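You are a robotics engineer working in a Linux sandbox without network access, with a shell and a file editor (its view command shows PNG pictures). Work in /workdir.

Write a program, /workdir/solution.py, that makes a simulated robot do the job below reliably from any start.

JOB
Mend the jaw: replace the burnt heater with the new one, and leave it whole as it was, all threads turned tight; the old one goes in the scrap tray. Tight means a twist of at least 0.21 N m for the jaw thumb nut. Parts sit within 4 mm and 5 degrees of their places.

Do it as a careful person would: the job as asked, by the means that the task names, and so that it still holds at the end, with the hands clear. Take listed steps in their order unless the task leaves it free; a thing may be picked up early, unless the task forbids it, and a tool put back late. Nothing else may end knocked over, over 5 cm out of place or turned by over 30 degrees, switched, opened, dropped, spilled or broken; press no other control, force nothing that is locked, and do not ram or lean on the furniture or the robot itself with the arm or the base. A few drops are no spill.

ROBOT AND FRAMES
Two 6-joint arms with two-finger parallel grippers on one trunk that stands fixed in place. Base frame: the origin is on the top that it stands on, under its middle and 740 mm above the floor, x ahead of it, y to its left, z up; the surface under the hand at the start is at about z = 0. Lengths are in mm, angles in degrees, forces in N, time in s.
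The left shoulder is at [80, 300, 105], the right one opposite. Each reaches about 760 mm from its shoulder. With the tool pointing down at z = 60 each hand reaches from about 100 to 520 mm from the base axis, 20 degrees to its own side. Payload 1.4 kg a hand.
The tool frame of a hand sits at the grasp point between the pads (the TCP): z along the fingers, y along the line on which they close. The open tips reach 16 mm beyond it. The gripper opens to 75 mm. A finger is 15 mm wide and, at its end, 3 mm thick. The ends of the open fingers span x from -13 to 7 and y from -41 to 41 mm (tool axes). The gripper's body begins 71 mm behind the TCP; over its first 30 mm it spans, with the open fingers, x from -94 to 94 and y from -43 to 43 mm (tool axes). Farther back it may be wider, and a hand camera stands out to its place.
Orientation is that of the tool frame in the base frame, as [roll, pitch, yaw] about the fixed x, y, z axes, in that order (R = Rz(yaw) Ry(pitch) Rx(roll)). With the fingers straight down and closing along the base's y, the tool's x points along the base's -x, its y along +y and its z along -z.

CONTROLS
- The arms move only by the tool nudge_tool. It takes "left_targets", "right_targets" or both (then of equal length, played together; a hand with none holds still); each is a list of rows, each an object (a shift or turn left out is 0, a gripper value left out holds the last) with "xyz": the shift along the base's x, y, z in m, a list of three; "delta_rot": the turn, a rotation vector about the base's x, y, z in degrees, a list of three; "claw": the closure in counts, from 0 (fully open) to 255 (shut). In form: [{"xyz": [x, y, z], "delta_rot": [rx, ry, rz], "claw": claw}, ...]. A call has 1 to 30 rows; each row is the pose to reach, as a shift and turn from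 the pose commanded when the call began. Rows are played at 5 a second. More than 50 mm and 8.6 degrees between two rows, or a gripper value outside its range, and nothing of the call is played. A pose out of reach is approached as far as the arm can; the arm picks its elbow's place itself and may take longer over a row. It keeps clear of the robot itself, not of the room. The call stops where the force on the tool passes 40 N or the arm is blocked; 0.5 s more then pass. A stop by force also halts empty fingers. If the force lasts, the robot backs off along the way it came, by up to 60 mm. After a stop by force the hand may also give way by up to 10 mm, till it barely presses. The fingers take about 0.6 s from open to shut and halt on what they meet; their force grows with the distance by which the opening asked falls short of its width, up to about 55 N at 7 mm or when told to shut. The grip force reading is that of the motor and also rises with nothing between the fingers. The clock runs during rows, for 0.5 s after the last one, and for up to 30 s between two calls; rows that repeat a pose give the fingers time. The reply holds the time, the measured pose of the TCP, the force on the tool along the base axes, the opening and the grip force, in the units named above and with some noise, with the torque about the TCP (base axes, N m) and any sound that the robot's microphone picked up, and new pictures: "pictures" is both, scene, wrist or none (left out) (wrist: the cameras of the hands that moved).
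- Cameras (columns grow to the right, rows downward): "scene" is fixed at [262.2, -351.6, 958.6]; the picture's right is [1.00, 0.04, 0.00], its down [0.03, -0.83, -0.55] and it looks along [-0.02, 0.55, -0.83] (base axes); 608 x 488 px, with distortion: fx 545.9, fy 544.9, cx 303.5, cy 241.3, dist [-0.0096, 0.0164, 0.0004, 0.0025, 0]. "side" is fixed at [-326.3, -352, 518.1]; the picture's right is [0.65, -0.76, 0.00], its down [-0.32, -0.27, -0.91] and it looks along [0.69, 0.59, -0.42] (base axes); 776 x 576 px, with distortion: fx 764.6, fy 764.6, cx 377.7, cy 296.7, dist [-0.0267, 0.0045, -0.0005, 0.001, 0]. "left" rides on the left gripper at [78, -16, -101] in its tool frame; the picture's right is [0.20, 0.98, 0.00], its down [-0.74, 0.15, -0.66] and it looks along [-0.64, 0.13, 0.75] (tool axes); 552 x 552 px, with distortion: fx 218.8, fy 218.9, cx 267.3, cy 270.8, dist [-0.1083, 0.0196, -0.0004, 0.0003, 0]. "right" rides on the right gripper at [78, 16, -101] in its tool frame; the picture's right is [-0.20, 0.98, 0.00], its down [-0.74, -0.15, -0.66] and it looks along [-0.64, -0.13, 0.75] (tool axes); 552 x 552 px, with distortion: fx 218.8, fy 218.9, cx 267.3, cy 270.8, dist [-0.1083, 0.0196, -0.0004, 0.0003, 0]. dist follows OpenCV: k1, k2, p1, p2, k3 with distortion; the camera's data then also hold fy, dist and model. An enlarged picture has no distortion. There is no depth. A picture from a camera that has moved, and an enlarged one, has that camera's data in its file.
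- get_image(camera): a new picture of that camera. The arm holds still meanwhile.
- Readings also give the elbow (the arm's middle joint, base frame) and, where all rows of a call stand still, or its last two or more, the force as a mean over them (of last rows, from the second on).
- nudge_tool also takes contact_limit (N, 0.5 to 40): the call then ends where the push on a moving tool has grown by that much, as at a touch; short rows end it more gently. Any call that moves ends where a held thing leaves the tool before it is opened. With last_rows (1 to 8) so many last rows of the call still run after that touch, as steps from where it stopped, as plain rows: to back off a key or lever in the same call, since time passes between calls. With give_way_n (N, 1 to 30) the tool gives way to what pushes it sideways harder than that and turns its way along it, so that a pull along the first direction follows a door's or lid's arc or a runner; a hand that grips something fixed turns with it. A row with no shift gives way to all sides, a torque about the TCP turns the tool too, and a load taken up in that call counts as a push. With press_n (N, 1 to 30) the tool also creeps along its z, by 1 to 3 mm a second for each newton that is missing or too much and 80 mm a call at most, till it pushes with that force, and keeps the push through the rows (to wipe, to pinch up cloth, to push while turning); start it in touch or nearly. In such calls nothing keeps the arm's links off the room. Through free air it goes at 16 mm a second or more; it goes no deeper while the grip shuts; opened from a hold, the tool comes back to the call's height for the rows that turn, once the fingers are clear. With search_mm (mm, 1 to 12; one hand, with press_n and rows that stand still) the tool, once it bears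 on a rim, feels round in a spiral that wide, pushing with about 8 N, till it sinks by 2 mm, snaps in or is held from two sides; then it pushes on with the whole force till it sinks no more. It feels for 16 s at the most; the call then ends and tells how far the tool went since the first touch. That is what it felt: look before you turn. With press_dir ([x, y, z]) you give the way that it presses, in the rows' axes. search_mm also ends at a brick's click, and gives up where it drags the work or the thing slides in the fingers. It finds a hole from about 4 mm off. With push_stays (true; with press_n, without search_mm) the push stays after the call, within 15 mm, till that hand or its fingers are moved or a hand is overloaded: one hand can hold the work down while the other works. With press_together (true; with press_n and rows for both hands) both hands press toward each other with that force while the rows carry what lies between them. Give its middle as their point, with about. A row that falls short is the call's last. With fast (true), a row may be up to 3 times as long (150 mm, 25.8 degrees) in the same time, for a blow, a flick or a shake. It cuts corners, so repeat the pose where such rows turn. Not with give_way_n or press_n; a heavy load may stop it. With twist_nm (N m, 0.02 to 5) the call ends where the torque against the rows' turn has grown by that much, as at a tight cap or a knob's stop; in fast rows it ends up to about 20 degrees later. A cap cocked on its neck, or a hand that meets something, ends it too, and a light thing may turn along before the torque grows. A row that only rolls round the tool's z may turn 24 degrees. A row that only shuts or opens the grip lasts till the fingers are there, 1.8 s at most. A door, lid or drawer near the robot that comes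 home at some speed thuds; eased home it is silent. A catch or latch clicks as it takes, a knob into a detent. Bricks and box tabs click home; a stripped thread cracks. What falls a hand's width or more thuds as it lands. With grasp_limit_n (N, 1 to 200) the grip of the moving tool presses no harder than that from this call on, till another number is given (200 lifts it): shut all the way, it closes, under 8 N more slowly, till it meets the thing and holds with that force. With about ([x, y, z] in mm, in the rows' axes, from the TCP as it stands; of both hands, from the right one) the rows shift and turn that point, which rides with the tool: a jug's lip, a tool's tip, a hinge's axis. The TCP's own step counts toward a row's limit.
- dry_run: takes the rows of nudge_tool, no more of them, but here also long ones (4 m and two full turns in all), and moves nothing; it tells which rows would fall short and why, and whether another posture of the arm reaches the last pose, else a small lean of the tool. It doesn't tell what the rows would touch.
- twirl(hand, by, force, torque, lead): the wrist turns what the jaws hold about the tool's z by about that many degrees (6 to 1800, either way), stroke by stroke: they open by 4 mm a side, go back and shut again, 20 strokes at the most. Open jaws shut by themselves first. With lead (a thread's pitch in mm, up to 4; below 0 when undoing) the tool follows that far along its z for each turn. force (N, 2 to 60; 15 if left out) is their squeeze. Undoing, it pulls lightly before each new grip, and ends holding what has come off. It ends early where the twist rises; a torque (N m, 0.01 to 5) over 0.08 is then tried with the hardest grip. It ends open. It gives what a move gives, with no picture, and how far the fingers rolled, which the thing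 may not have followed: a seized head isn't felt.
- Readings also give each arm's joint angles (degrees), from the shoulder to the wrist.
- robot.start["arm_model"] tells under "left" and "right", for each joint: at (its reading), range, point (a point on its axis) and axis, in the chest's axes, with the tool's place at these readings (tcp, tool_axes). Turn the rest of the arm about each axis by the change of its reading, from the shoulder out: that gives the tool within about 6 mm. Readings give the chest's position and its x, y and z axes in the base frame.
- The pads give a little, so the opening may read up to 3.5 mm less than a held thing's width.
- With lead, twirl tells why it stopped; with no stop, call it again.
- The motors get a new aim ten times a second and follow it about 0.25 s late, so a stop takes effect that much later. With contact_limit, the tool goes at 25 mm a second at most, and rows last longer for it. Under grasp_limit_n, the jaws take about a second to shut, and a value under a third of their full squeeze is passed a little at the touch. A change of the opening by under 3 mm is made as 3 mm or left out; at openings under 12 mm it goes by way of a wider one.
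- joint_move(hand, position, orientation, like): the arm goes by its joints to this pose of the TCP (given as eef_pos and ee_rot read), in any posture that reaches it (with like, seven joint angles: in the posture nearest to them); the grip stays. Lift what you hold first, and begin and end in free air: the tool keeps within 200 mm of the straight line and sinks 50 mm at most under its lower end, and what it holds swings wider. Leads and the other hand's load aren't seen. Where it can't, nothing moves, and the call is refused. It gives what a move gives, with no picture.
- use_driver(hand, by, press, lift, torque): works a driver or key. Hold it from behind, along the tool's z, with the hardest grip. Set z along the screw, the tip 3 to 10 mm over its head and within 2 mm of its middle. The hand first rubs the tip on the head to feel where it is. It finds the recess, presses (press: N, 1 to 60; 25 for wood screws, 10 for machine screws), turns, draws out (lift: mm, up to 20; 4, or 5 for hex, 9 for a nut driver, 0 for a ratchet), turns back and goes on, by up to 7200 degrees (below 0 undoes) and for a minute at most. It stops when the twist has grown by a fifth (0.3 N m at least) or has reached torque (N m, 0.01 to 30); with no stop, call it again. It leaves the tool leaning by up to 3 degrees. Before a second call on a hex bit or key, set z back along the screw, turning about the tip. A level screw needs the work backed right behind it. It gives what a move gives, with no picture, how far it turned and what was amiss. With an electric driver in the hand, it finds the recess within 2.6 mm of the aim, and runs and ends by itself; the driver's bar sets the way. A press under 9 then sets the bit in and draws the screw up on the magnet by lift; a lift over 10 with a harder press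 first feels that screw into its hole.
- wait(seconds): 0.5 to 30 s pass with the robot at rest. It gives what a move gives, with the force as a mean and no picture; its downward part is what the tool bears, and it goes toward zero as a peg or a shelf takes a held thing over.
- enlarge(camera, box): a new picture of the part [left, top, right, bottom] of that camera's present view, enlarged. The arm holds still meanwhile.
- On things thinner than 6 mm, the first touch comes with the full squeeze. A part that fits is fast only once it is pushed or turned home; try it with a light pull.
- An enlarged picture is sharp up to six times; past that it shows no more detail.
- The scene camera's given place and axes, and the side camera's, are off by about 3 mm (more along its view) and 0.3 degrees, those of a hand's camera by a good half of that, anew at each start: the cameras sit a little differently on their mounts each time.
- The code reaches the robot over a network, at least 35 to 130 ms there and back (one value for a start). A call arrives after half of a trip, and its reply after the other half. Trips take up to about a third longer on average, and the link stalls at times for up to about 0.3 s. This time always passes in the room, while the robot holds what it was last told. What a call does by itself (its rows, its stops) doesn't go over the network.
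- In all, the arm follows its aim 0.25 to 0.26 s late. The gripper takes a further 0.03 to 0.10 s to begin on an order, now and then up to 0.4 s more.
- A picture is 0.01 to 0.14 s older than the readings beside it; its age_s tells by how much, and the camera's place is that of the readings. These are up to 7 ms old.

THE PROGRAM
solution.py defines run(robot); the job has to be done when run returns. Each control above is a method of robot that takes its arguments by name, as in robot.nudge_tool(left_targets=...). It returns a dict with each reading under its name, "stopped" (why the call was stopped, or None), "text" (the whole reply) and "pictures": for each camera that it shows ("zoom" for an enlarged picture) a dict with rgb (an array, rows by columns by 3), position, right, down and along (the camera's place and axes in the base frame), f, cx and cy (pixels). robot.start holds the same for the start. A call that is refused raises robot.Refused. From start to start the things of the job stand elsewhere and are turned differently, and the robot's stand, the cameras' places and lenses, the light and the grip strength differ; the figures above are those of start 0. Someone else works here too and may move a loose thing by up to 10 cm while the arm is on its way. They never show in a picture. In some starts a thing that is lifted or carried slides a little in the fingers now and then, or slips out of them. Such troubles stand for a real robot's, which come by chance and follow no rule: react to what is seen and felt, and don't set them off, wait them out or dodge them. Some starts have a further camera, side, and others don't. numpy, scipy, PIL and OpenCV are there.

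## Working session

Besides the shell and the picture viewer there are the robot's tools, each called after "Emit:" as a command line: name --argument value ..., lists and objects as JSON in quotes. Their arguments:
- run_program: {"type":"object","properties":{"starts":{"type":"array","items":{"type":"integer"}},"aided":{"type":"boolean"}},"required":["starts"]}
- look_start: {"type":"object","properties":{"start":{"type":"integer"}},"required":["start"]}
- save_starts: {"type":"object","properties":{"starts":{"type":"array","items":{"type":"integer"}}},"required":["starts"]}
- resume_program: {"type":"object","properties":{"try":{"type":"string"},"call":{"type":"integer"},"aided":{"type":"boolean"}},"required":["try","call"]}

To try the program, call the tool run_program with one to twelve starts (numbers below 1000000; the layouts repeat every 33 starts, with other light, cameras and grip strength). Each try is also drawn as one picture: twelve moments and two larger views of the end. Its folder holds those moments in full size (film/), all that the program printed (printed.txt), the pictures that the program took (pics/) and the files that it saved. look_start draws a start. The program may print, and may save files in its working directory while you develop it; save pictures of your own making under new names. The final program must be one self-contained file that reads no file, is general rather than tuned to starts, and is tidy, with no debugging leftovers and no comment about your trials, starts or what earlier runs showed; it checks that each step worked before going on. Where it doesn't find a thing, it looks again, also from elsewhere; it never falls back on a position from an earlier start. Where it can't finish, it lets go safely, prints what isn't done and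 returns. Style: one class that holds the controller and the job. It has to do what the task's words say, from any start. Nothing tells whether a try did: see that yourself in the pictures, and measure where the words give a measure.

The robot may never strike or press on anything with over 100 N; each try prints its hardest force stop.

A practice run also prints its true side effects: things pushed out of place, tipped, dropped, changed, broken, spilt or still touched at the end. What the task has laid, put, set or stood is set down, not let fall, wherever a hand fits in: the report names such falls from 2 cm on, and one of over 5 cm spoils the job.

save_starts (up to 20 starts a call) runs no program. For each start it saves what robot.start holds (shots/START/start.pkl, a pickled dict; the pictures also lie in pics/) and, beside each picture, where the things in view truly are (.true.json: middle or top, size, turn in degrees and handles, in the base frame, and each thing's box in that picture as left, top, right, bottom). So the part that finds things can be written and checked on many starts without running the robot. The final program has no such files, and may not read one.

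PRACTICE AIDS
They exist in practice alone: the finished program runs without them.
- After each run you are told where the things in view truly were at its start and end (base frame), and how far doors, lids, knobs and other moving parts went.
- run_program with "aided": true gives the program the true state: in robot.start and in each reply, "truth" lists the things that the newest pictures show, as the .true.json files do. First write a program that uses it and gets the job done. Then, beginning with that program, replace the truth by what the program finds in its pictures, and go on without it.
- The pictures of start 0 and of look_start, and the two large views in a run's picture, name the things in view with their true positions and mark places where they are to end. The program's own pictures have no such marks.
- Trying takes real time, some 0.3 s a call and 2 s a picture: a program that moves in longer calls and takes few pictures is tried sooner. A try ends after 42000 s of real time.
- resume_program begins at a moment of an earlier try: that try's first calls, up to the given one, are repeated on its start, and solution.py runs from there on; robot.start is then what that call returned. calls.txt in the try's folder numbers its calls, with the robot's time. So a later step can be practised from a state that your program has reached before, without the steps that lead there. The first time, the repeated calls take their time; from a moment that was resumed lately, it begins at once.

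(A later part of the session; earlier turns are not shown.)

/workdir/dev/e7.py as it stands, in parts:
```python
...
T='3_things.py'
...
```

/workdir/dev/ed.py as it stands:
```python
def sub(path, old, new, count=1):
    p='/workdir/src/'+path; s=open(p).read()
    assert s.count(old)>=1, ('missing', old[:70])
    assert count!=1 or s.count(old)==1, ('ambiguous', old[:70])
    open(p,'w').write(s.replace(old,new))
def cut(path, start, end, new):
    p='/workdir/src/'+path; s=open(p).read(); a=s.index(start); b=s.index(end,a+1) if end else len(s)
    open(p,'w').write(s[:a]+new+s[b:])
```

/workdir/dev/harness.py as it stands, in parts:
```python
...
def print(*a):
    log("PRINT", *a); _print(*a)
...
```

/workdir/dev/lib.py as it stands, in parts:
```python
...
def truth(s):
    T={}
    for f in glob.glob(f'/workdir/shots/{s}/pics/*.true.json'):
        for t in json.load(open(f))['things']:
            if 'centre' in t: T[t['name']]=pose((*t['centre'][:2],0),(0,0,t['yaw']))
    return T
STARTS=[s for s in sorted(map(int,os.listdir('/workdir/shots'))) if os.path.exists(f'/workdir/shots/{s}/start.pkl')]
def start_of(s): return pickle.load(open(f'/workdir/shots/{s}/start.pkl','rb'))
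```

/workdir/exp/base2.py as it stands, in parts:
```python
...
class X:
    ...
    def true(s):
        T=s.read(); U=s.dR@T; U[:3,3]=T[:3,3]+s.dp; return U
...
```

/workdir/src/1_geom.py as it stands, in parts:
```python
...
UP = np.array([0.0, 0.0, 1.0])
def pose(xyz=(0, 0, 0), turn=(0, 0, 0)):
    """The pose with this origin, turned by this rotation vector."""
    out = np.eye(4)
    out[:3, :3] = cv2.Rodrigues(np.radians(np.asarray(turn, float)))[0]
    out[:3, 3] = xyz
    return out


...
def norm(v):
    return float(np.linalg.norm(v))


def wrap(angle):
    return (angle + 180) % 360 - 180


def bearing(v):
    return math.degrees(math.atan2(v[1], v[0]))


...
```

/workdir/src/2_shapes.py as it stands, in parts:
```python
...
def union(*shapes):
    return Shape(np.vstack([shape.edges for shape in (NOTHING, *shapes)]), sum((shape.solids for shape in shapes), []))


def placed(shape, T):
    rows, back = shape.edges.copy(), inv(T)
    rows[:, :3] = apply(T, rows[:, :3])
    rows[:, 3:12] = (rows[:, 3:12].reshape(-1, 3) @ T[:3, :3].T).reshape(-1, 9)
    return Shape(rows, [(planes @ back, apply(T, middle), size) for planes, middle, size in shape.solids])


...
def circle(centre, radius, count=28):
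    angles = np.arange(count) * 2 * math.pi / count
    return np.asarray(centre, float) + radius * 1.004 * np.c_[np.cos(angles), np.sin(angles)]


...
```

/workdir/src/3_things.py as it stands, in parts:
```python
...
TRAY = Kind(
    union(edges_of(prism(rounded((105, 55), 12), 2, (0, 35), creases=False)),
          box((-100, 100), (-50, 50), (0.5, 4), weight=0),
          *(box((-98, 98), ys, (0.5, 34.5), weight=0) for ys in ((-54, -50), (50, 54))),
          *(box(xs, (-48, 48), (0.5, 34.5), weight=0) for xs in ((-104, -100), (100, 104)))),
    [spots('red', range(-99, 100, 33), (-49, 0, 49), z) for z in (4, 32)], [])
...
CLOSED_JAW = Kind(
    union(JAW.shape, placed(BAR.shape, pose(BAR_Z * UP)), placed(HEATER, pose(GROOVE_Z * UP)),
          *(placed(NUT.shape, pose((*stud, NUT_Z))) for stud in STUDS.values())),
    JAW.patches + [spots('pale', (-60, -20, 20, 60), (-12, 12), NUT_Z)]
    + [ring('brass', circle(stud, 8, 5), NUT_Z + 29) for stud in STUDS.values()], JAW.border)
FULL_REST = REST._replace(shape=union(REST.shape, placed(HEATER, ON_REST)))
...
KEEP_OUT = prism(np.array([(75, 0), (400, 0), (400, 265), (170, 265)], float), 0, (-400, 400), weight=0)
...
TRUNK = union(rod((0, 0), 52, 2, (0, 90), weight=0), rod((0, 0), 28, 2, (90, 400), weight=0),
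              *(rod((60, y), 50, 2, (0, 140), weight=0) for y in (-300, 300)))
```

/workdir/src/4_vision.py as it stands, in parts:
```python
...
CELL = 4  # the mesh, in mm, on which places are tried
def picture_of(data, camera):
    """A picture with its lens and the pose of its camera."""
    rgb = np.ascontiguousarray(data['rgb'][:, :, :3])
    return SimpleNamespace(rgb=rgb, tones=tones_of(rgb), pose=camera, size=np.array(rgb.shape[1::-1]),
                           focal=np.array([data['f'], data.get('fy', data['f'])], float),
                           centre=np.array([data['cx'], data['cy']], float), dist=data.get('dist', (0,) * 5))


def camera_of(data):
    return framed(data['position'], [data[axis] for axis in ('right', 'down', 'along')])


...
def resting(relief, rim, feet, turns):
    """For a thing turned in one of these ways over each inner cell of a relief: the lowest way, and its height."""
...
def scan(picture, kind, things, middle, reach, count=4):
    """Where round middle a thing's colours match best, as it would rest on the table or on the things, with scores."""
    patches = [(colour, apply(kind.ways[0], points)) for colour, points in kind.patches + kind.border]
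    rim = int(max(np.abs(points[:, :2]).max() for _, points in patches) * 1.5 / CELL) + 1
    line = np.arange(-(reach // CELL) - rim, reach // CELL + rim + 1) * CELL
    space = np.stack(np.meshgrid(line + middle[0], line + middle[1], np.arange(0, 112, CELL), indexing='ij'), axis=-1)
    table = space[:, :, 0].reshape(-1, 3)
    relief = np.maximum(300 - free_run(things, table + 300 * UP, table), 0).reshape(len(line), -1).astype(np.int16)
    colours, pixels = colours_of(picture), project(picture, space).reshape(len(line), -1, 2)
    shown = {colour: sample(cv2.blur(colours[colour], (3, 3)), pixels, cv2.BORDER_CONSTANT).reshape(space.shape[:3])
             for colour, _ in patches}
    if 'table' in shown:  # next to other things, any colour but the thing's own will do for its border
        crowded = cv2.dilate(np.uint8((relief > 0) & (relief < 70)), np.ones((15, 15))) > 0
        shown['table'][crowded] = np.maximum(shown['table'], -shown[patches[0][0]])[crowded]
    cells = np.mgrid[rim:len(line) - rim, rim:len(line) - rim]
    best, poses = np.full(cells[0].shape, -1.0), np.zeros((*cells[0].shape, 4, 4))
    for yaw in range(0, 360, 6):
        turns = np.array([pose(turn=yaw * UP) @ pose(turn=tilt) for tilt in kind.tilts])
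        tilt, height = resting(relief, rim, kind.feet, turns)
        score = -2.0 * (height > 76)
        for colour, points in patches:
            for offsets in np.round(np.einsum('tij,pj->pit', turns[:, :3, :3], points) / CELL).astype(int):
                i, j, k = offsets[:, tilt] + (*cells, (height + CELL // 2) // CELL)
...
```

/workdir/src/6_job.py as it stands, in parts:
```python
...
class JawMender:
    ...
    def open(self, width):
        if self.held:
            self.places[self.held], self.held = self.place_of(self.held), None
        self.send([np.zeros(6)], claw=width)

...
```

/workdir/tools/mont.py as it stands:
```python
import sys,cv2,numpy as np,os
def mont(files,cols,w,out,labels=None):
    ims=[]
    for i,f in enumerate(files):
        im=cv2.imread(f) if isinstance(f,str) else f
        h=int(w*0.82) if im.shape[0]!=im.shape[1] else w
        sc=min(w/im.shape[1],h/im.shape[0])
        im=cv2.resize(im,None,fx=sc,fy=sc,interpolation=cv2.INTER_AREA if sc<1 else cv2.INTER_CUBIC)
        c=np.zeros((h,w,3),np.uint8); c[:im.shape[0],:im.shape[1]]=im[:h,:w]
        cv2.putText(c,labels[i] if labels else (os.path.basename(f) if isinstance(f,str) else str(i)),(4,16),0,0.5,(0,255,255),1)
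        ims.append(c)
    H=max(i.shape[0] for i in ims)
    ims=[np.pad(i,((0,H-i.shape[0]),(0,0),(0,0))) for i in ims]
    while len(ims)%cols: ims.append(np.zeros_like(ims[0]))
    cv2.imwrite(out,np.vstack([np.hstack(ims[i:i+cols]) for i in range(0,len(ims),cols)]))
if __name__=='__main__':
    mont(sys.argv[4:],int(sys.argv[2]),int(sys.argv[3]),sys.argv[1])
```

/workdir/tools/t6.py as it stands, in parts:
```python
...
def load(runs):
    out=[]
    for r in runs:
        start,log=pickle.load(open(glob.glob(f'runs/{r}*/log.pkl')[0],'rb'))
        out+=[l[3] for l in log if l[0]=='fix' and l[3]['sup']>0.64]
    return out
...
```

```bash
cd /workdir && sed -n 330,620p src/6_job.py; cat mk; cat dev/harness.py; ls dev; cat dev/lib.py
```

```text
        if best[1] is None:
            raise RuntimeError(f'there is no way to put the {self.held} down')
        return best[1]

    def near_jaw(self):
        return norm((self.tool() - self.places['jaw'])[:2, 3]) < 90

    def pick(self, name, goals):
        """Takes a part up, in a grasp that suits its goals."""
        if self.held == name:
            return
        grasp = self.choose_grasp(name, goals)
        self.open(GRIPS[name].opening)
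        self.travel(self.leant(raised(self.places[name] @ grasp, 40)))
        on_rest = norm(gap(self.places[name], self.places['rest'] @ ON_REST)[:3]) < 8
        for slack, height in ((15, 18), (4, 12)):
            if self.near_jaw():
                self.take_fix()
            elif on_rest and self.measure('rest', slack + 8):
                self.places[name] = self.places['rest'] @ ON_REST
            if not self.measure(name, slack):
                raise InterruptedError(f'the {name} is not where it was')
            target = self.places[name] @ grasp
            self.settle(raised(target, height), within=1.2)
        if self.lower(target, 0) > 3:
            raise InterruptedError(f'the fingers met something above the {name}')
        self.shut(name)
        self.rise(32)

    def hold_over(self, goal, height, within):
        """Brings the held part over its goal, by what the camera sees of both."""
        for _ in range(4):
            self.settle(raised(goal, height) @ inv(self.in_hand), within * 0.7)
            if self.near_jaw():
                self.take_fix()
            if not self.measure(self.held):
                self.measure(self.held, 12)
            if norm(gap(self.place_of(self.held), raised(goal, height))[[0, 1, 5]]) < within:
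                break

    def set_down(self, goal, height, within, beyond):
        """Lowers the held part onto its goal from so high above it, and checks by touch that it got there."""
        self.travel(self.leant(raised(goal, height + 12) @ inv(self.in_hand)))
        self.hold_over(goal, height + 12, 3)
        if within < 3:
            self.hold_over(goal, height, within)
        if self.lower(goal @ inv(self.in_hand), beyond) > (3.5 if within < 3 else 7):
            self.rise(height)
            raise InterruptedError(f'the {self.held} did not go down')

    def let_go(self):
        """Opens the fingers, takes them off the part and looks where it lies."""
        name = self.held
        self.open(GRIPS[name].opening)
        self.rise(30)
        if self.near_jaw():
            self.take_fix(parts=())
        if not self.measure(name, 8):
            raise InterruptedError(f'the {name} is not where it was put')

    def put(self, goal, height, within=3, beyond=8):
        self.set_down(goal, height, within, beyond)
        self.in_hand = inv(self.tool()) @ goal
        self.let_go()

    def free_places(self, name):
        """Places on the table in front of the jaw where a part has room, each with its cost."""
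        jaw, things, here = self.places['jaw'], self.things(name), self.place_of(name)
        if name in STUDS and self.is_home('bar'):
            things = union(things, placed(BAR.shape, jaw @ pose((0, -110, 0))))
        places = []
        for x, y in itertools.product(range(-200, 201, 25), (-110, -130, -155, -180)):
            place = jaw @ pose((x, y, 0))
            room = clearance(placed(KINDS[name].shape, place), things, 45)
            if room > 25 and norm((place[:3, 3] - self.arm.points[0])[:2]) > 170:
                places.append((norm((place - here)[:2, 3]) / 40 + (45 - room) / 4, place))
        return sorted(places, key=lambda option: option[0])[:8]

    def facing(self, goal, yaw):
        """The goal of a held nut, turned about its axis so that the hand faces so far from straight outward."""
        now = heading(self.arm, self.tool()) - bearing(self.place_of(self.held)[:, 0])
        return pose(goal[:3, 3], (outward(self.arm, goal) + yaw - now) * UP)

    # ---------------------------------------------------------------- the threads

    def nut_height(self, name):
        return (self.place_of(name) - self.home(name))[2, 3]

    def on_stud(self, name):
        return (name != self.held and norm((self.places[name] - self.home(name))[:2, 3]) < 3
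                and -3 < self.nut_height(name) < LOOSE + 4)

    def over_nut(self, name, yaw):
        """The hand's pose on a nut that is on its stud, facing so far from straight outward."""
        home = self.home(name)
        return hand_pose(apply(home, GRIPS[name].point) + self.nut_height(name) * UP, outward(self.arm, home) + yaw)

    def fix_if_doubtful(self):
        terms = self.terms()[:3, :-6]
        if np.trace(terms @ self.doubt[:-6, :-6] @ terms.T) > 0.6 ** 2:
            self.take_fix()

    def straddle(self, name, yaw):
        """Puts the open fingers round a nut on its stud; tells how high over its seat the nut stands."""
        self.open(GRIPS[name].opening)
        if norm(gap(self.tool(), self.over_nut(name, yaw))[:3]) > 8:
            self.travel(self.leant(raised(self.over_nut(name, yaw), 32)))
            self.take_fix(10)
            self.settle(raised(self.over_nut(name, yaw), 20), within=1.5)
        else:
            self.fix_if_doubtful()
            self.roll(heading(self.arm, self.over_nut(name, yaw)) - heading(self.arm, self.tool()))
        self.settle(self.over_nut(name, yaw), within=1.8)
        self.take_fix()
        if not self.measure(name) or not self.on_stud(name):
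            raise InterruptedError(f'the {name} is not on its stud')
        self.places[name] = raised(self.home(name), self.nut_height(name))
        return self.nut_height(name)

    def unscrew(self, name):
        """Turns a nut until a light pull lifts it off its stud; ends holding it."""
        for _ in range(25):
            height = self.straddle(name, -STROKE / 2)
            self.shut(name, None if height > 1 else 200)
            self.roll(STROKE, rise=PITCH * STROKE / 360)
            if height > LOOSE - 2:
                before = self.tool()
                self.follow([raised(before, 9)], mm=1.5, contact_limit=9)
                if self.measure(name, 8) and self.nut_height(name) > height + 5:
                    self.rise(12)
                    return
                self.follow([before])
        raise RuntimeError(f'the {name} does not come off')

    def tighten(self, name):
        """Turns a nut that is nearly down until the pads slip on it; tells whether that took a twist to spare."""
        self.shut(name)
        self.roll(30 - STROKE, rise=-0.7, rate=9, twist_nm=0.2)
        twists = []
        for _ in range(6):
            self.roll(-4)
            twists.append(self.readings[f'{self.hand}_torque'][2])
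            if len(twists) > 1 and not 0.12 < np.mean(twists[-2:]) < 0.55:
                break
        print(f'{name}: twist {np.mean(twists[-4:]):.2f} N m')
        return np.mean(twists[-4:]) > TIGHT

    # ---------------------------------------------------------------- the steps

    def use(self, hand):
        self.hand, self.arm = hand, arm_of(self.robot.start, hand)
        self.note(self.robot.wait(seconds=0.5))

    def survey(self):
        """Finds the jaw, takes the arm nearest to it, and finds the new heater and the tray."""
        for hand in HANDS:
            self.use(hand)
            start = self.tool()
            around = [hand_pose(start[:3, 3] + 110 * UP, yaw, 20) for yaw in (0, -50, 50)]
            found = self.find('jaw', CLOSED_JAW, (300, 0), 520, [None, *around])
            if norm(gap(self.tool(), start)) > 5:
                self.travel(start)
            if found:
                break
        else:
            raise RuntimeError('the jaw was not found')
        self.places['jaw'] = jaw = levelled(self.places['jaw'])
        self.places.update({name: self.home(name) for name in ('bar', 'burnt heater', *STUDS)})
        self.use(min(HANDS, key=lambda hand: norm(arm_of(self.robot.start, hand).points[0] - jaw[:3, 3])))
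        calibrated = self.calibrate_eye()
        for lookout in self.lookouts(((0, -15, 0), (-40, -50, 30), (40, -50, -30))):
            self.travel(self.leant(raised(lookout, -20)))
            calibrated = calibrated or self.calibrate_eye()
            if calibrated and self.take_fix(30, parts=('bar', 'burnt heater', *STUDS)):
                break
        else:
            raise RuntimeError('the jaw cannot be made out from the hand')
        self.find_big('rest', FULL_REST)
        self.places['new heater'] = self.places['rest'] @ ON_REST
        self.find_big('tray', TRAY)

    def take_off(self, name):
        """Takes a nut or the bar off the jaw and sets it down in front of it."""
        if name in STUDS and self.on_stud(name):
            self.unscrew(name)
        elif name != self.held and self.places[name][2, 3] < 35:
            return
        self.pick(name, self.free_places(name))
        goals = self.free_places(name)
        if name in STUDS:
            goals = [(cost + abs(yaw) / 60, self.facing(goal, yaw)) for cost, goal in goals for yaw in range(-90, 91, 30)]
        self.put(self.choose_goal(goals), 8)

    def in_tray(self):
        return [(0, self.places['tray'] @ pose(turn=yaw * UP) @ pose((-25, 0, 11.5))) for yaw in (0, 180)]

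    def is_scrapped(self, name):
        ends = apply(inv(self.places['tray']) @ self.place_of(name), [(-55, 0, 0), (105, 0, 0)])
        return name != self.held and (np.abs(ends) < (103, 53, 28)).all()

    def scrap(self, name):
        if self.is_scrapped(name):
            return
        self.pick(name, self.in_tray())
        self.travel(self.leant(raised(self.choose_goal(self.in_tray()), 55) @ inv(self.in_hand)))
        if not self.measure('tray', 25):
            self.find_big('tray', TRAY)
        self.put(self.choose_goal(self.in_tray()), 35)
        if not self.is_scrapped(name):
            raise InterruptedError(f'the {name} does not lie in the tray')

    def lay_in(self, name):
        """Lays the heater in the groove a little short of its end, and slides it home."""
        home = self.home(name)
        self.pick(name, [(0, home)])
        self.set_down(home @ pose((4.5, 0, 0)), 12, 1.2, 5)
        self.follow([pose(home[:3, :3] @ (-9, 0, 0.7)) @ self.tool()], mm=1.5, contact_limit=8)
        self.in_hand = inv(self.tool()) @ home
        self.let_go()
        if not self.is_home(name, mm=2.5):
            raise InterruptedError(f'the {name} does not lie in its groove')

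    def close(self, name):
        """Lowers the bar over its studs onto the heater."""
        self.pick(name, [(0, self.home(name))])
        self.put(self.home(name), 27, 1.2, 4)
        if not self.is_home(name, mm=2.5):
            raise InterruptedError(f'the {name} does not sit on the jaw')

    def screw_on(self, name):
        """Starts a nut on its stud under a light push, runs it down with a light grip and tightens it."""
        if not self.on_stud(name):
            self.pick(name, [])
            self.set_down(self.facing(raised(self.home(name), LOOSE), STROKE / 2), 7, 1.2, 4)
            self.roll(-STROKE, rise=-3)
        heights = []
        for _ in range(25):
            heights.append(self.straddle(name, STROKE / 2))
            if heights[-1] < 1:
                if self.tighten(name):
                    return
            elif len(heights) > 3 and heights[-1] > heights[-4] - 0.8:
                self.unscrew(name)
                raise InterruptedError(f'the {name} does not run down its thread')
            else:
                self.shut(name, 20)
                self.roll(-STROKE, rise=-1.5)
        raise RuntimeError(f'the {name} does not get tight')

    def persist(self, step, name):
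        """Does a step with a part. After a mishap it gets clear, finds the part again and begins anew."""
        for _ in range(6):
            try:
                return step(name)
            except InterruptedError as mishap:
                print(mishap)
                if not self.held:
                    self.open(GRIPS[name].opening)
                    self.rise(25)
                    self.seek(name)
        raise RuntimeError(f'too many mishaps with the {name}')

    def withdraw(self):
        self.open(GRIPS['first nut'].opening)
        self.rise(45)
        self.travel(self.leant(self.lookouts([(0, -60, 0)])[0]))
        self.take_fix(parts=())
        for name in ('bar', *STUDS):
            if not self.measure(name) or not self.is_home(name, mm=4, degrees=6):
                raise RuntimeError(f'the {name} is not in its place')

    def mend(self):
        self.survey()
        for name in (*STUDS, 'bar'):
            self.persist(self.take_off, name)
        self.persist(self.scrap, 'burnt heater')
        self.persist(self.lay_in, 'new heater')
        self.persist(self.close, 'bar')
        for name in STUDS:
            self.persist(self.screw_on, name)
        self.withdraw()


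def run(robot):
    JawMender(robot).mend()
#!/usr/bin/env python3
"""mk final | mk SCRIPT [RUN STEP [LAST]]"""
import sys,glob,pickle,base64,zlib,os
src=''.join(open(f).read() for f in sorted(glob.glob('/workdir/src/[1-9]_*.py')))
a=sys.argv[1:]
if a[0]!='final':
    state=None; calls=0; first=0; last=int(a[3]) if len(a)>3 else 99
    if len(a)>1 and a[1]!='-':
        d=glob.glob(f'/workdir/runs/{a[1]}*')[0]; first=a[2]
        calls,st=pickle.load(open(f'{d}/ckpt_{first}.pkl','rb')); state=base64.b64encode(zlib.compress(pickle.dumps(st))).decode()
        print('resume',d[9:],'call',calls); first=int(first) if first.isdigit() else 0
    traced='spot calibrate_eye choose_grasp choose_goal travel pick set_down let_go hold_over lower straddle unscrew find seek tighten stand_up'.split()
    src+=f'\n\nSTATE={state!r}\nCALLS0={calls}\nFIRST,LAST={first},{last}\nTRACED={traced}\n'+open('/workdir/dev/harness.py').read()+open(f'/workdir/dev/s_{a[0]}.py').read()
open('/workdir/solution.py','w').write(src); compile(src,'solution.py','exec'); os.system('date')


# ================================================================ development harness (not in the final program)
import base64, pickle, time, traceback, zlib
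np.set_printoptions(precision=2, suppress=True, linewidth=250)
FITS = []
_fit_shape = fit_shape
def fit_shape(picture, shape, guess, slack, spread, others=NOTHING):
    fit = _fit_shape(picture, shape, guess, slack, spread, others)
    p = {k: v for k, v in vars(picture).items() if k not in ('rgb', 'tones')}
    FITS.append(dict(jpg=cv2.imencode('.jpg', picture.rgb, [1, 93])[1], p=p, shape=(shape.edges.astype(np.float32), shape.solids), guess=guess, slack=slack, spread=spread, others=[(a.astype(np.float32), b, c) for a, b, c in others.solids], fit=tuple(fit), tag=DEV.tag))
    DEV.last = f'[fit {len(FITS)-1} sup {fit.support:.2f} len {fit.length:.0f} d {gap(guess, fit.pose)}]'
    return fit
_likeness = likeness
def likeness(*a):
    v = _likeness(*a); DEV.last += f' like {v:.2f}'; return v
DEV = SimpleNamespace(tag='', last='', calls=CALLS0, lines=[], pics=0)
def log(*a):
    DEV.lines.append(' '.join(str(x) for x in a))
class Proxy:
    def __init__(s, robot): s._r = robot; s.start = robot.start; s.Refused = robot.Refused
    def __getattr__(s, name):
        def call(**k):
            r = getattr(s._r, name)(**k); DEV.calls += 1; DEV.pics += name in ('enlarge', 'get_image')
            return r
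        return call
class Dev(JawMender):
    def J(s, T):
        U = inv(s.places['jaw']) @ T if 'jaw' in s.places else T
        return U
    def where(s):
        U = s.J(s.tool()); r = s.readings; h = s.hand
        return f"#{DEV.calls} t{r['clock']} J{U[:3,3]} z{U[:2,2]*57.3} yaw {bearing(U[:,1])-90:.1f} F{r[h+'_force']} Tz {r[h+'_torque'][2]} w{s.opening()} g{r[h+'_grasp_force']}"
    def send(s, steps, claw=None, **o):
        try: return super().send(steps, claw, **o)
        finally:
            note = [l for l in s.readings['text'].split('\n') if not l.startswith(('left_', 'right_', 'chest', 'clock')) and 'joints allow' not in l]
            log('   ', len(steps), 'rows', steps[-1], '' if claw is None else f'claw {claw}', o or '', '->', s.where(), *[n[:200] for n in note])
    def take_fix(s, *a, **k):
        before = s.tool(); DEV.tag = 'fix'; DEV.last = ''; ok = super().take_fix(*a, **k)
        log('  fix', ok, DEV.last, 'change', gap(before, s.tool())); return ok
    def measure(s, name, *a, **k):
        DEV.tag = name; DEV.last = ''; ok = super().measure(name, *a, **k)
        log('  measure', name, ok, DEV.last, 'J', gap(np.eye(4), s.J(s.place_of(name))), f'in hand {s.in_hand[:3,3]}' if s.held == name else ''); return ok
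def traced(name):
    def method(s, *a, **k):
        log(' >', name, *[x for x in a if isinstance(x, (str, int, float))]); DEV.last = ''; DEV.tag = name
        out = getattr(JawMender, name)(s, *a, **k)
        if name in ('spot', 'calibrate_eye'): log(' <', name, DEV.last, gap(np.eye(4), s.eye if name != 'spot' or out is None else out))
        if name == 'choose_grasp': log(' < grasp', gap(np.eye(4), out), 'lean', slant(-out[:3, 2]))
        if name == 'lower': log(' < short', round(out, 2))
        return out
    method.__name__ = name; setattr(Dev, name, method)
for _n in TRACED: hasattr(JawMender, _n) and traced(_n)
_print = print
def print(*a):
    log("PRINT", *a); _print(*a)
def run(robot):
    job = Dev(Proxy(robot)) if STATE is None else Dev.__new__(Dev)
    if STATE is not None:
        vars(job).update(pickle.loads(zlib.decompress(base64.b64decode(STATE)))); job.robot = Proxy(robot); job.readings = job.robot.wait(seconds=0.5); job.reading = reading_of(job.readings, job.hand)
    def checkpoint(k):
        state = {a: b for a, b in vars(job).items() if a not in ('robot', 'readings') and not callable(b)}
        state['lenses'] = {c: SimpleNamespace(**{a: b for a, b in vars(l).items() if a not in ('rgb', 'tones')}) for c, l in job.lenses.items()}
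        pickle.dump((DEV.calls, state), open(f'ckpt_{k}.pkl', 'wb'))
    t0 = time.time()
    try:
        script(job, checkpoint)
    except BaseException:
        log(traceback.format_exc()); print(traceback.format_exc()[-400:])
    finally:
        open('trace.txt', 'w').write('\n'.join(DEV.lines)); pickle.dump(FITS, open('fits.pkl', 'wb'))
        print('calls', DEV.calls, 'pics', DEV.pics, 'clock', job.readings['clock'], 'real', round(time.time() - t0))
e1.py
e2.py
e3.py
e4.py
e5.py
e6.py
e7.py
ed.py
fits.py
harness.py
heights.py
lib.py
s_all.py
s_mount.py
s_noise.py
s_nut1.py
s_rollrule.py
s_tight.py
s_wait.py
stats.py
t1.py
t2.py
t3.py
t_heater.py
t_rest.py
t_scan.py
t_scan2.py
t_scan3.py
t_tray.py
import sys,pickle,json,glob,os,time
sys.path.insert(0,'/workdir/tools')
from mont import mont
for f in sorted(glob.glob('/workdir/src/[1-9]_*.py')): exec(compile(open(f).read(),f,'exec'))
np.set_printoptions(precision=2,suppress=True,linewidth=200)
def load_pic(png):
    d=json.load(open(png[:-4]+'.json')); d['rgb']=cv2.imread(png)[:,:,::-1].copy(); return picture_of(d,camera_of(d))
def overlay(p,shape,T,others=NOTHING,sc=1,im=None,col=(255,0,255)):
    if im is None: im=cv2.resize(p.rgb[:,:,::-1],None,fx=sc,fy=sc,interpolation=cv2.INTER_CUBIC)
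    for u in outline(p,shape,T,others)[1]: cv2.circle(im,tuple(((u+0.5)*sc-0.5).round().astype(int)),2 if sc==2 else 1 if sc>2 else 0,col,-1)
    return im
def truth(s):
    T={}
    for f in glob.glob(f'/workdir/shots/{s}/pics/*.true.json'):
        for t in json.load(open(f))['things']:
            if 'centre' in t: T[t['name']]=pose((*t['centre'][:2],0),(0,0,t['yaw']))
    return T
STARTS=[s for s in sorted(map(int,os.listdir('/workdir/shots'))) if os.path.exists(f'/workdir/shots/{s}/start.pkl')]
def start_of(s): return pickle.load(open(f'/workdir/shots/{s}/start.pkl','rb'))
```

```bash
cd /workdir && ls -lt dev | head -30; cat dev/t_scan3.py; cat dev/ed.py; cat dev/s_all.py; cat dev/fits.py; ls runs | tail -30; ls runs/023_start22 runs/023_start22/pics | head -60; nproc
```

```text
total 140
-rw-r--r-- 1 agent agent  8686 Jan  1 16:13 e2.py
-rw-r--r-- 1 agent agent   267 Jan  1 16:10 t3.py
-rw-r--r-- 1 agent agent   383 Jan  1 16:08 t2.py
-rw-r--r-- 1 agent agent   485 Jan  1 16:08 heights.py
-rw-r--r-- 1 agent agent  2836 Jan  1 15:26 e1.py
-rw-r--r-- 1 agent agent  1047 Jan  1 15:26 stats.py
-rw-r--r-- 1 agent agent   350 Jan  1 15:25 t1.py
-rw-r--r-- 1 agent agent  4381 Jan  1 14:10 harness.py
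-rw-r--r-- 1 agent agent   591 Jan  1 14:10 s_all.py
-rw-r--r-- 1 agent agent  2393 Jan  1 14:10 e7.py
-rw-r--r-- 1 agent agent   533 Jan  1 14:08 s_rollrule.py
-rw-r--r-- 1 agent agent  1019 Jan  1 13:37 e6.py
-rw-r--r-- 1 agent agent   584 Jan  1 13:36 t_scan3.py
-rw-r--r-- 1 agent agent   375 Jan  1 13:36 e5.py
-rw-r--r-- 1 agent agent 15715 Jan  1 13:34 e4.py
-rw-r--r-- 1 agent agent   956 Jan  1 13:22 s_tight.py
-rw-r--r-- 1 agent agent  1099 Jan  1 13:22 e3.py
-rw-r--r-- 1 agent agent   612 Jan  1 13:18 s_mount.py
-rw-r--r-- 1 agent agent   654 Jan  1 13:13 s_nut1.py
-rw-r--r-- 1 agent agent   784 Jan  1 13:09 s_noise.py
-rw-r--r-- 1 agent agent   563 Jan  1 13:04 t_heater.py
-rw-r--r-- 1 agent agent   558 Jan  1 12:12 s_wait.py
-rw-r--r-- 1 agent agent   408 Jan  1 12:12 ed.py
-rw-r--r-- 1 agent agent   957 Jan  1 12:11 t_rest.py
-rw-r--r-- 1 agent agent  1136 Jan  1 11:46 lib.py
-rw-r--r-- 1 agent agent   978 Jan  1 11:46 fits.py
-rw-r--r-- 1 agent agent   630 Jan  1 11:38 t_scan2.py
-rw-r--r-- 1 agent agent   559 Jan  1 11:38 t_tray.py
-rw-r--r-- 1 agent agent   728 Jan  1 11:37 t_scan.py
from lib import *
for s in STARTS[::2]:
    st=start_of(s); T=truth(s); out=[]
    for cam in ('scene','side'):
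        if cam not in st['pictures']: continue
        d=st['pictures'][cam]; p=picture_of(d,camera_of(d))
        for name,kind in (('scrap tray',TRAY),):
            c=scan(p,[*kind.patches, ring('ground', kind.border, 0)],(300,0),520,4)
            c0=scan(p,kind.patches,(300,0),520,4)
            out.append((cam,[(round(sc,2),round(norm((pl-T[name])[:2,3]))) for sc,pl in c[:2]],[(round(sc,2),round(norm((pl-T[name])[:2,3]))) for sc,pl in c0[:1]]))
    print(s,out)
def sub(path, old, new, count=1):
    p='/workdir/src/'+path; s=open(p).read()
    assert s.count(old)>=1, ('missing', old[:70])
    assert count!=1 or s.count(old)==1, ('ambiguous', old[:70])
    open(p,'w').write(s.replace(old,new))
def cut(path, start, end, new):
    p='/workdir/src/'+path; s=open(p).read(); a=s.index(start); b=s.index(end,a+1) if end else len(s)
    open(p,'w').write(s[:a]+new+s[b:])
def script(job, checkpoint):
    k = [0]
    def wrap(name):
        inner = getattr(job, name)
        def call(*a):
            if DEV.depth: return inner(*a)
            n = k[0]; k[0] += 1
            if FIRST <= n <= LAST:
                log('==', n, name, *[getattr(x, '__name__', x) for x in a]); DEV.depth = 1
                try: out = inner(*a)
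                finally: DEV.depth = 0
                checkpoint(n + 1); return out
        setattr(job, name, call)
    DEV.depth = 0
    for name in ('survey', 'persist', 'withdraw'): wrap(name)
    job.mend()
    print('all done')
"""fits.py RUN idx,idx,... [cols w]: overlays of logged fits"""
from lib import *
def load_fits(run): return pickle.load(open(glob.glob(f'/workdir/runs/{run}*/fits.pkl')[0],'rb'))
def unpack(f):
    rgb=cv2.imdecode(f['jpg'],1); p=SimpleNamespace(rgb=rgb,tones=tones_of(rgb),**f['p'])
    return p,Shape(f['shape'][0].astype(float),f['shape'][1]),Shape(NOTHING.edges,[(a.astype(float),b,c) for a,b,c in f['others']])
if __name__=='__main__':
    F=load_fits(sys.argv[1]); ims=[];labs=[]
    for i in map(int,sys.argv[2].split(',')):
        f=F[i]; p,s,o=unpack(f); im=overlay(p,s,f['fit'][0],o,sc=2); px=outline(p,s,f['fit'][0],o)[1]; lo,hi=(np.maximum(px.min(0)-60,0).astype(int)*2,(px.max(0)+60).astype(int)*2) if len(px) else ((0,0),(9999,9999)); im=im[lo[1]:hi[1],lo[0]:hi[0]]; ims.append(im); labs.append(f"{i} {f['tag']} {f['fit'][1]:.2f}")
    mont(ims,int(sys.argv[3]) if len(sys.argv)>3 else 3,int(sys.argv[4]) if len(sys.argv)>4 else 450,'/workdir/view/m1.png',labs)
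019_start2
019_start3
020_start0
020_start2
020_start6
021_start1
022_start10
022_start11
022_start12
022_start13
022_start14
022_start3
022_start4
022_start5
022_start6
022_start7
022_start8
022_start9
023_start12
023_start14
023_start15
023_start17
023_start18
023_start19
023_start20
023_start21
023_start22
023_start23
023_start4
023_start9
runs/023_start22:
calls.txt
ckpt_1.pkl
ckpt_2.pkl
ckpt_3.pkl
ckpt_4.pkl
ckpt_5.pkl
ckpt_6.pkl
film
film.png
fits.pkl
pics
printed.txt
solution.py
trace.txt

runs/023_start22/pics:
000_left.json
000_left.png
000_right.json
000_right.png
000_scene.json
000_scene.png
000_side.json
000_side.png
002_scene.json
002_scene.png
003_zoom.json
003_zoom.png
006_zoom.json
006_zoom.png
010_zoom.json
010_zoom.png
011_scene.json
011_scene.png
012_zoom.json
012_zoom.png
013_scene.json
013_scene.png
014_zoom.json
014_zoom.png
019_zoom.json
019_zoom.png
023_zoom.json
023_zoom.png
026_zoom.json
026_zoom.png
032_zoom.json
032_zoom.png
035_zoom.json
035_zoom.png
038_zoom.json
038_zoom.png
044_zoom.json
044_zoom.png
048_zoom.json
048_zoom.png
051_zoom.json
051_zoom.png
057_zoom.json
2
```

```bash
cd /workdir && grep -n "^def scan" -A28 old/src_023/4_vision.py; python3 -c "
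import json
d=json.load(open('shots/4/pics/000_scene.true.json'))
print(json.dumps(d)[:2500])"; ls shots/4/pics
```

```text
64:def scan(picture, patches, middle, reach, cell, count=3):
65-    """The level places on the table, round middle, where these patches of colour match best, with their scores."""
66-    colours = colours_of(picture)
67-    rim = int(max(np.abs(points[:, :2]).max() for _, points in patches) * 1.5 / cell) + 1
68-    half = int(reach / cell)
69-    line = np.arange(-half - rim, half + rim + 1) * cell
70-    ground = np.stack(np.meshgrid(line + middle[0], line + middle[1], [0.0], indexing='ij'), axis=-1)[:, :, 0]
71-    layers = [cv2.blur(sample(colours[colour], project(picture, ground + points[0, 2] * UP), cv2.BORDER_CONSTANT),
72-                       (2, 2) if cell > 2 else (3, 3)) / len(points) / len(patches) for colour, points in patches]
73-    yaws, side = range(0, 360, 6), 2 * half + 1
74-    scores = np.array([sum(layer[i:i + side, j:j + side] for layer, (_, points) in zip(layers, patches)
75-                           for i, j in np.round(apply(pose(turn=yaw * UP), points)[:, :2] / cell).astype(int) + rim)
76-                       for yaw in yaws])
77-    best, found = scores.max(axis=0), []
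78-    for _ in range(count):
79-        i, j = np.unravel_index(best.argmax(), best.shape)
80-        found.append((float(best[i, j]), pose(ground[i + rim, j + rim], yaws[scores[:, i, j].argmax()] * UP)))
81-        cv2.circle(best, (int(j), int(i)), max(rim // 3, 5), -1, -1)
82-    return found
83-
84-
85-def likeness(picture, patches, T, others):
86-    """The share of the patches in view that have their colour, or are too dark to tell."""
87-    colours, seen = colours_of(picture), []
88-    for colour, points in patches:
89-        points = apply(T, points)
90-        pixels = project(picture, points)
91-        pixels = pixels[inside(picture, pixels) & ~hidden_by(others, points, picture.pose[:3, 3])].astype(int)
92-        seen += list(colours[colour][pixels[:, 1], pixels[:, 0]])
{"time_s": 0.0, "things": [{"name": "new heater", "centre": [485.0, -288.0, 26.0], "size": [19.0, 19.0, 163.0], "yaw": 45.0, "tilt": 90, "foot_top_z": [15.0, 37.0], "box": [230, 178, 259, 226]}, {"name": "clamp bar", "centre": [322.0, -103.0, 65.0], "size": [140.0, 58.0, 29.0], "yaw": -45.0, "tilt": 0, "foot_top_z": [50.0, 79.0], "box": [248, 237, 308, 305]}, {"name": "jaw thumb nut", "centre": [276.0, -85.0, 79.0], "size": [28.0, 28.0, 30.0], "yaw": -45.0, "tilt": 0, "foot_top_z": [64.0, 94.0], "box": [289, 262, 307, 284]}, {"name": "jaw thumb nut", "centre": [368.0, -120.0, 79.0], "size": [28.0, 28.0, 30.0], "yaw": -45.0, "tilt": 0, "foot_top_z": [64.0, 94.0], "box": [248, 234, 265, 255]}, {"name": "burnt heater", "centre": [340.0, -121.0, 50.0], "size": [19.0, 19.0, 163.0], "yaw": 56.0, "tilt": 90, "foot_top_z": [40.0, 59.0]}, {"name": "scrap tray", "top": [124.0, 81.0, 4.0], "size": [200.0, 100.0], "yaw": -43.0}, {"name": "leaflet", "centre": [532.0, -7.0, 133.0], "size": [420.0, 193.0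, 265.0], "yaw": -41.0, "tilt": 0, "foot_top_z": [0.0, 265.0], "box": [54, 109, 202, 410]}, {"name": "scrap tray", "centre": [124.0, 81.0, 18.0], "size": [210.0, 110.0, 35.0], "yaw": -43.0, "tilt": 0, "foot_top_z": [0.0, 35.0], "box": [286, 340, 422, 489]}]}
000_left.json
000_left.png
000_left.true.json
000_right.json
000_right.png
000_right.true.json
000_scene.json
000_scene.png
000_scene.true.json
000_side.json
000_side.png
000_side.true.json
```

```bash
cd /workdir/dev && cat > t_scan4.py <<'EOF'
from lib import *
for s in STARTS[::2]:
    st=start_of(s); T=truth(s); out=[]
    jaw=T['clamp bar']
    for cam in ('scene','side'):
        if cam not in st['pictures']: continue
        d=st['pictures'][cam]; p=picture_of(d,camera_of(d))
        things=TRUNK
        for name,kind,tr in (('jaw',CLOSED_JAW,jaw),('rest',FULL_REST,jaw@pose((231.5,-17.3,0))),('tray',TRAY,T['scrap tray'])):
            t=time.time()
            c=list(scan(p,kind,things,(300,0),520,2))
            out.append(f"{cam[:2]} {name} "+' '.join(f"{sc:.2f}/{norm((pl-tr)[:2,3]):.0f}/{wrap(2*(bearing(pl[:,0])-bearing(tr[:,0])))/2:.0f}" for sc,pl in c)+f" {time.time()-t:.1f}s")
            if name=='jaw': things=union(things,placed(kind.shape,tr),placed(KEEP_OUT,tr))
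    print(s,' | '.join(out))
EOF
python3 t_scan4.py
```

```text
0 sc jaw 0.59/5/3 0.28/479/-27 4.9s | sc rest 0.96/3/-3 0.56/40/-21 3.8s | sc tray 0.60/3/1 0.48/37/37 4.9s | si jaw 0.64/3/-3 0.27/109/-33 5.4s | si rest 0.94/9/3 0.58/33/-9 4.0s | si tray 0.72/1/1 0.70/40/1 4.2s
2 sc jaw 0.60/8/-3 0.30/326/-27 5.3s | sc rest 0.85/13/-3 0.63/282/-27 4.1s | sc tray 0.95/6/1 0.76/40/1 3.5s | si jaw 0.69/4/-3 0.29/50/63 4.4s | si rest 0.99/7/3 0.62/27/-21 3.3s | si tray 0.94/4/1 0.83/40/1 3.6s
4 sc jaw 0.63/7/3 0.25/47/45 4.5s | sc rest 0.86/7/3 0.66/309/9 3.3s | sc tray 0.94/3/1 0.79/39/1 3.8s | si jaw 0.42/5/-3 0.26/66/-87 5.1s | si rest 0.61/6/9 0.50/44/-3 3.4s | si tray 0.66/29/-5 0.60/11/-5 3.8s
6 sc jaw 0.62/6/3 0.33/39/45 4.8s | sc rest 0.43/37/27 0.38/351/27 3.4s | sc tray 0.60/35/-35 0.55/46/-29 3.8s | si jaw 0.57/6/3 0.27/58/57 4.6s | si rest 0.83/3/3 0.47/33/-15 3.7s | si tray 0.63/15/1 0.59/34/-5 3.9s
8 sc jaw 0.68/7/3 0.22/49/57 4.4s | sc rest 0.96/2/3 0.52/171/21 3.1s | sc tray 0.10/89/-47 0.10/85/-35 3.7s | si jaw 0.76/3/3 0.27/44/45 5.1s | si rest 0.87/8/-3 0.60/32/-3 3.5s | si tray 0.91/1/1 0.75/37/1 3.6s
10 sc jaw 0.62/7/-3 0.24/35/45 4.3s | sc rest 0.91/11/-3 0.52/38/-21 3.0s | sc tray 0.91/6/1 0.81/32/1 3.4s | si jaw 0.65/5/3 0.25/55/63 4.0s | si rest 0.76/9/-3 0.59/305/69 2.9s | si tray 0.83/2/1 0.67/39/1 3.3s
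12 sc jaw 0.58/17/3 0.19/47/-45 4.1s | sc rest 0.52/38/-63 0.45/42/-39 3.0s | sc tray 0.71/10/1 0.63/27/1 3.1s | si jaw 0.73/6/3 0.27/36/51 3.8s | si rest 0.85/4/3 0.68/699/-21 2.8s | si tray 0.97/4/1 0.78/33/1 3.0s
14 sc jaw 0.79/2/3 0.22/43/45 4.0s | sc rest 0.87/7/3 0.72/721/-21 3.1s | sc tray 0.92/2/1 0.76/35/1 3.0s | si jaw 0.60/2/3 0.34/42/39 3.9s | si rest 0.71/2/-3 0.49/36/-3 2.7s | si tray 0.74/24/19 0.67/28/1 3.0s
17 sc jaw 0.65/4/3 0.34/51/63 3.9s | sc rest 0.95/8/-3 0.54/34/-21 2.7s | sc tray 0.95/8/1 0.81/45/1 3.0s | si jaw 0.60/9/3 0.26/61/63 3.9s | si rest 0.42/238/3 0.40/291/81 2.7s | si tray 0.65/9/1 0.54/42/1 3.0s
19 sc jaw 0.67/5/-3 0.31/38/51 4.1s | sc rest 0.79/5/3 0.62/305/57 2.8s | sc tray 0.99/2/1 0.77/35/1 3.5s | si jaw 0.74/2/3 0.24/50/57 4.2s | si rest 0.89/5/3 0.57/41/-9 2.9s | si tray 0.86/4/1 0.68/38/1 3.4s
21 sc jaw 0.64/5/-3 0.30/42/45 4.1s | sc rest 0.75/7/-3 0.57/306/51 2.9s | sc tray 0.71/4/1 0.59/33/1 3.0s | si jaw 0.68/2/-3 0.27/43/45 3.8s | si rest 0.85/2/-15 0.62/35/-9 2.6s | si tray 0.95/4/1 0.76/36/1 2.8s
23 sc jaw 0.62/2/-3 0.26/43/-45 3.5s | sc rest 0.72/11/3 0.51/307/-69 2.6s | sc tray 0.50/9/1 0.40/77/85 2.9s | si jaw 0.53/18/9 0.25/56/51 3.8s | si rest 0.69/7/-9 0.65/27/-15 2.8s | si tray 0.73/26/1 0.61/21/1 3.1s
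25 sc jaw 0.49/4/-3 0.17/46/-45 3.8s | sc rest 0.75/5/3 0.45/33/9 2.7s | sc tray 0.85/5/1 0.70/36/1 2.8s | si jaw 0.72/4/3 0.19/757/-9 3.9s | si rest 0.83/5/-9 0.60/31/-21 2.7s | si tray 0.93/2/1 0.73/36/1 2.9s
27 sc jaw 0.68/9/-3 0.22/52/63 3.9s | sc rest 0.87/13/-15 0.64/40/-9 2.8s | sc tray 0.94/11/1 0.78/36/1 2.8s | si jaw 0.66/5/-3 0.25/45/-39 3.9s | si rest 0.57/17/-3 0.50/310/-69 2.7s | si tray 0.60/48/1 0.59/13/1 3.0s
29 sc jaw 0.66/2/-3 0.27/41/-45 3.7s | sc rest 0.88/2/3 0.51/39/-3 2.7s | sc tray 0.98/4/1 0.78/33/1 3.1s | si jaw 0.39/19/3 0.17/39/-75 3.7s | si rest 0.86/6/3 0.68/722/9 2.8s | si tray 0.93/5/1 0.77/40/1 3.0s
31 sc jaw 0.34/20/-3 0.28/71/-87 3.9s | sc rest 0.69/9/-21 0.67/55/21 2.6s | sc tray 0.74/28/1 0.61/14/-5 2.9s | si jaw 0.60/4/-3 0.35/44/45 3.8s | si rest 0.66/6/-3 0.50/57/-63 2.6s | si tray 0.60/7/7 0.56/42/19 3.0s
33 sc jaw 0.69/8/-3 0.39/41/57 3.6s | sc rest 0.95/15/3 0.64/40/3 2.6s | sc tray 0.79/7/-5 0.74/34/1 3.1s | si jaw 0.63/7/3 0.32/92/-39 3.8s | si rest 0.79/15/-3 0.73/40/3 2.6s | si tray 0.46/14/-5 0.40/54/-5 3.1s
35 sc jaw 0.64/4/3 0.33/45/-45 3.7s | sc rest 0.43/302/-3 0.42/167/-3 2.7s | sc tray 0.95/9/1 0.83/45/1 3.1s | si jaw 0.78/2/3 0.22/39/45 3.8s | si rest 0.92/5/-3 0.57/44/-9 2.6s | si tray 0.93/4/1 0.76/36/1 2.9s
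66 sc jaw 0.54/3/3 0.26/104/-15 3.6s | sc rest 0.87/13/3 0.54/22/9 2.6s | sc tray 0.77/15/1 0.73/26/1 2.8s | si jaw 0.67/9/3 0.23/31/45 3.8s | si rest 0.98/15/-3 0.58/39/-21 2.8s | si tray 0.76/13/1 0.62/29/-5 3.1s
```

```bash
cd /workdir/dev && cat > e3.py <<'EOF'
from ed import *
cut('4_vision.py', "    cells = np.mgrid[rim", "def likeness", '''    cells, tried = np.mgrid[rim:len(line) - rim, rim:len(line) - rim], []
    turns = np.array([[pose(turn=yaw * UP) @ pose(turn=tilt) for tilt in kind.tilts] for yaw in range(0, 360, 6)])
    for turned in turns:
        tilt, height = resting(relief, rim, kind.feet, turned)
        start = np.ravel_multi_index((*cells, np.minimum(height + CELL // 2, 76) // CELL), space.shape[:3])
        score = np.float32(-2) * (height > 76)
        for colour, points in patches:
            offsets = np.round(np.einsum('tij,pj->pti', turned[:, :3, :3], points) / CELL).astype(int)
            for offset in offsets @ (space[0, :, :, 0].size, space.shape[2], 1):
                score += shown[colour].take(start + offset[tilt]) / (len(points) * len(patches))
        tried.append((score, tilt, height))
    scores, tilts, heights = map(np.array, zip(*tried))
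    best = scores.max(axis=0)
    for _ in range(count):
        i, j = np.unravel_index(best.argmax(), best.shape)
        k = scores[:, i, j].argmax()
        yield best[i, j], pose(space[i + rim, j + rim, 0] + heights[k, i, j] * UP) @ turns[k, tilts[k, i, j]]
        cv2.circle(best, (int(j), int(i)), max(rim // 4, 5), -1, -1)


''')
sub('4_vision.py', "np.arange(0, 112, CELL)", "np.arange(0, 144, CELL)")
EOF
python3 e3.py && sed -i 's/STARTS\[::2\]/STARTS[:8:2]/' t_scan4.py && python3 t_scan4.py; grep -n "==\|slipped\|PRINT" ../runs/023_start22/trace.txt | head -40;  grep -n "==\|slipped\|PRINT" ../runs/023_start23/trace.txt | head -40
```

```text
0 sc jaw 0.59/5/3 0.28/479/-27 1.4s | sc rest 0.96/3/-3 0.56/40/-21 0.9s | sc tray 0.60/3/1 0.48/37/37 1.0s | si jaw 0.64/3/-3 0.27/109/-33 1.1s | si rest 0.94/9/3 0.58/33/-9 1.0s | si tray 0.72/1/1 0.70/40/1 0.9s
2 sc jaw 0.60/8/-3 0.30/326/-27 1.2s | sc rest 0.85/13/-3 0.63/282/-27 0.9s | sc tray 0.95/6/1 0.76/40/1 1.0s | si jaw 0.69/4/-3 0.29/50/63 1.0s | si rest 0.99/7/3 0.62/27/-21 1.1s | si tray 0.94/4/1 0.83/40/1 0.9s
4 sc jaw 0.63/7/3 0.25/47/45 1.1s | sc rest 0.86/7/3 0.66/309/9 0.9s | sc tray 0.94/3/1 0.79/39/1 0.9s | si jaw 0.42/5/-3 0.26/66/-87 1.2s | si rest 0.61/6/9 0.50/44/-3 0.9s | si tray 0.66/29/-5 0.60/11/-5 1.0s
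6 sc jaw 0.62/6/3 0.33/39/45 1.0s | sc rest 0.43/37/27 0.38/351/27 1.1s | sc tray 0.60/35/-35 0.55/46/-29 0.9s | si jaw 0.57/6/3 0.27/58/57 1.2s | si rest 0.83/3/3 0.47/33/-15 0.9s | si tray 0.63/15/1 0.59/34/-5 1.1s
1:== 0 survey
16:== 1 persist take_off first nut
129:== 2 persist take_off second nut
238:== 3 persist take_off bar
273:== 4 persist scrap burnt heater
315:== 5 persist lay_in new heater
358:== 6 persist close bar
379:PRINT the bar slipped from the fingers
408:PRINT the bar slipped from the fingers
448:PRINT the arm was stopped on its way
465:PRINT the arm was stopped on its way
510:PRINT d
1:== 0 survey
22:== 1 persist take_off first nut
140:== 2 persist take_off second nut
248:PRINT the second nut slipped from the fingers
258:== 3 persist take_off bar
293:== 4 persist scrap burnt heater
331:== 5 persist lay_in new heater
377:== 6 persist close bar
418:== 7 persist screw_on first nut
529:PRINT first nut: twist 0.01 N m
544:PRINT first nut: twist 0.42 N m
545:== 8 persist screw_on second nut
554:PRINT the second nut is not where it was
571:PRINT the second nut is not where it was
594:PRINT the second nut is not where it was
648:PRINT ut = getattr(JawMender, name)(s, *a, **k)
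```

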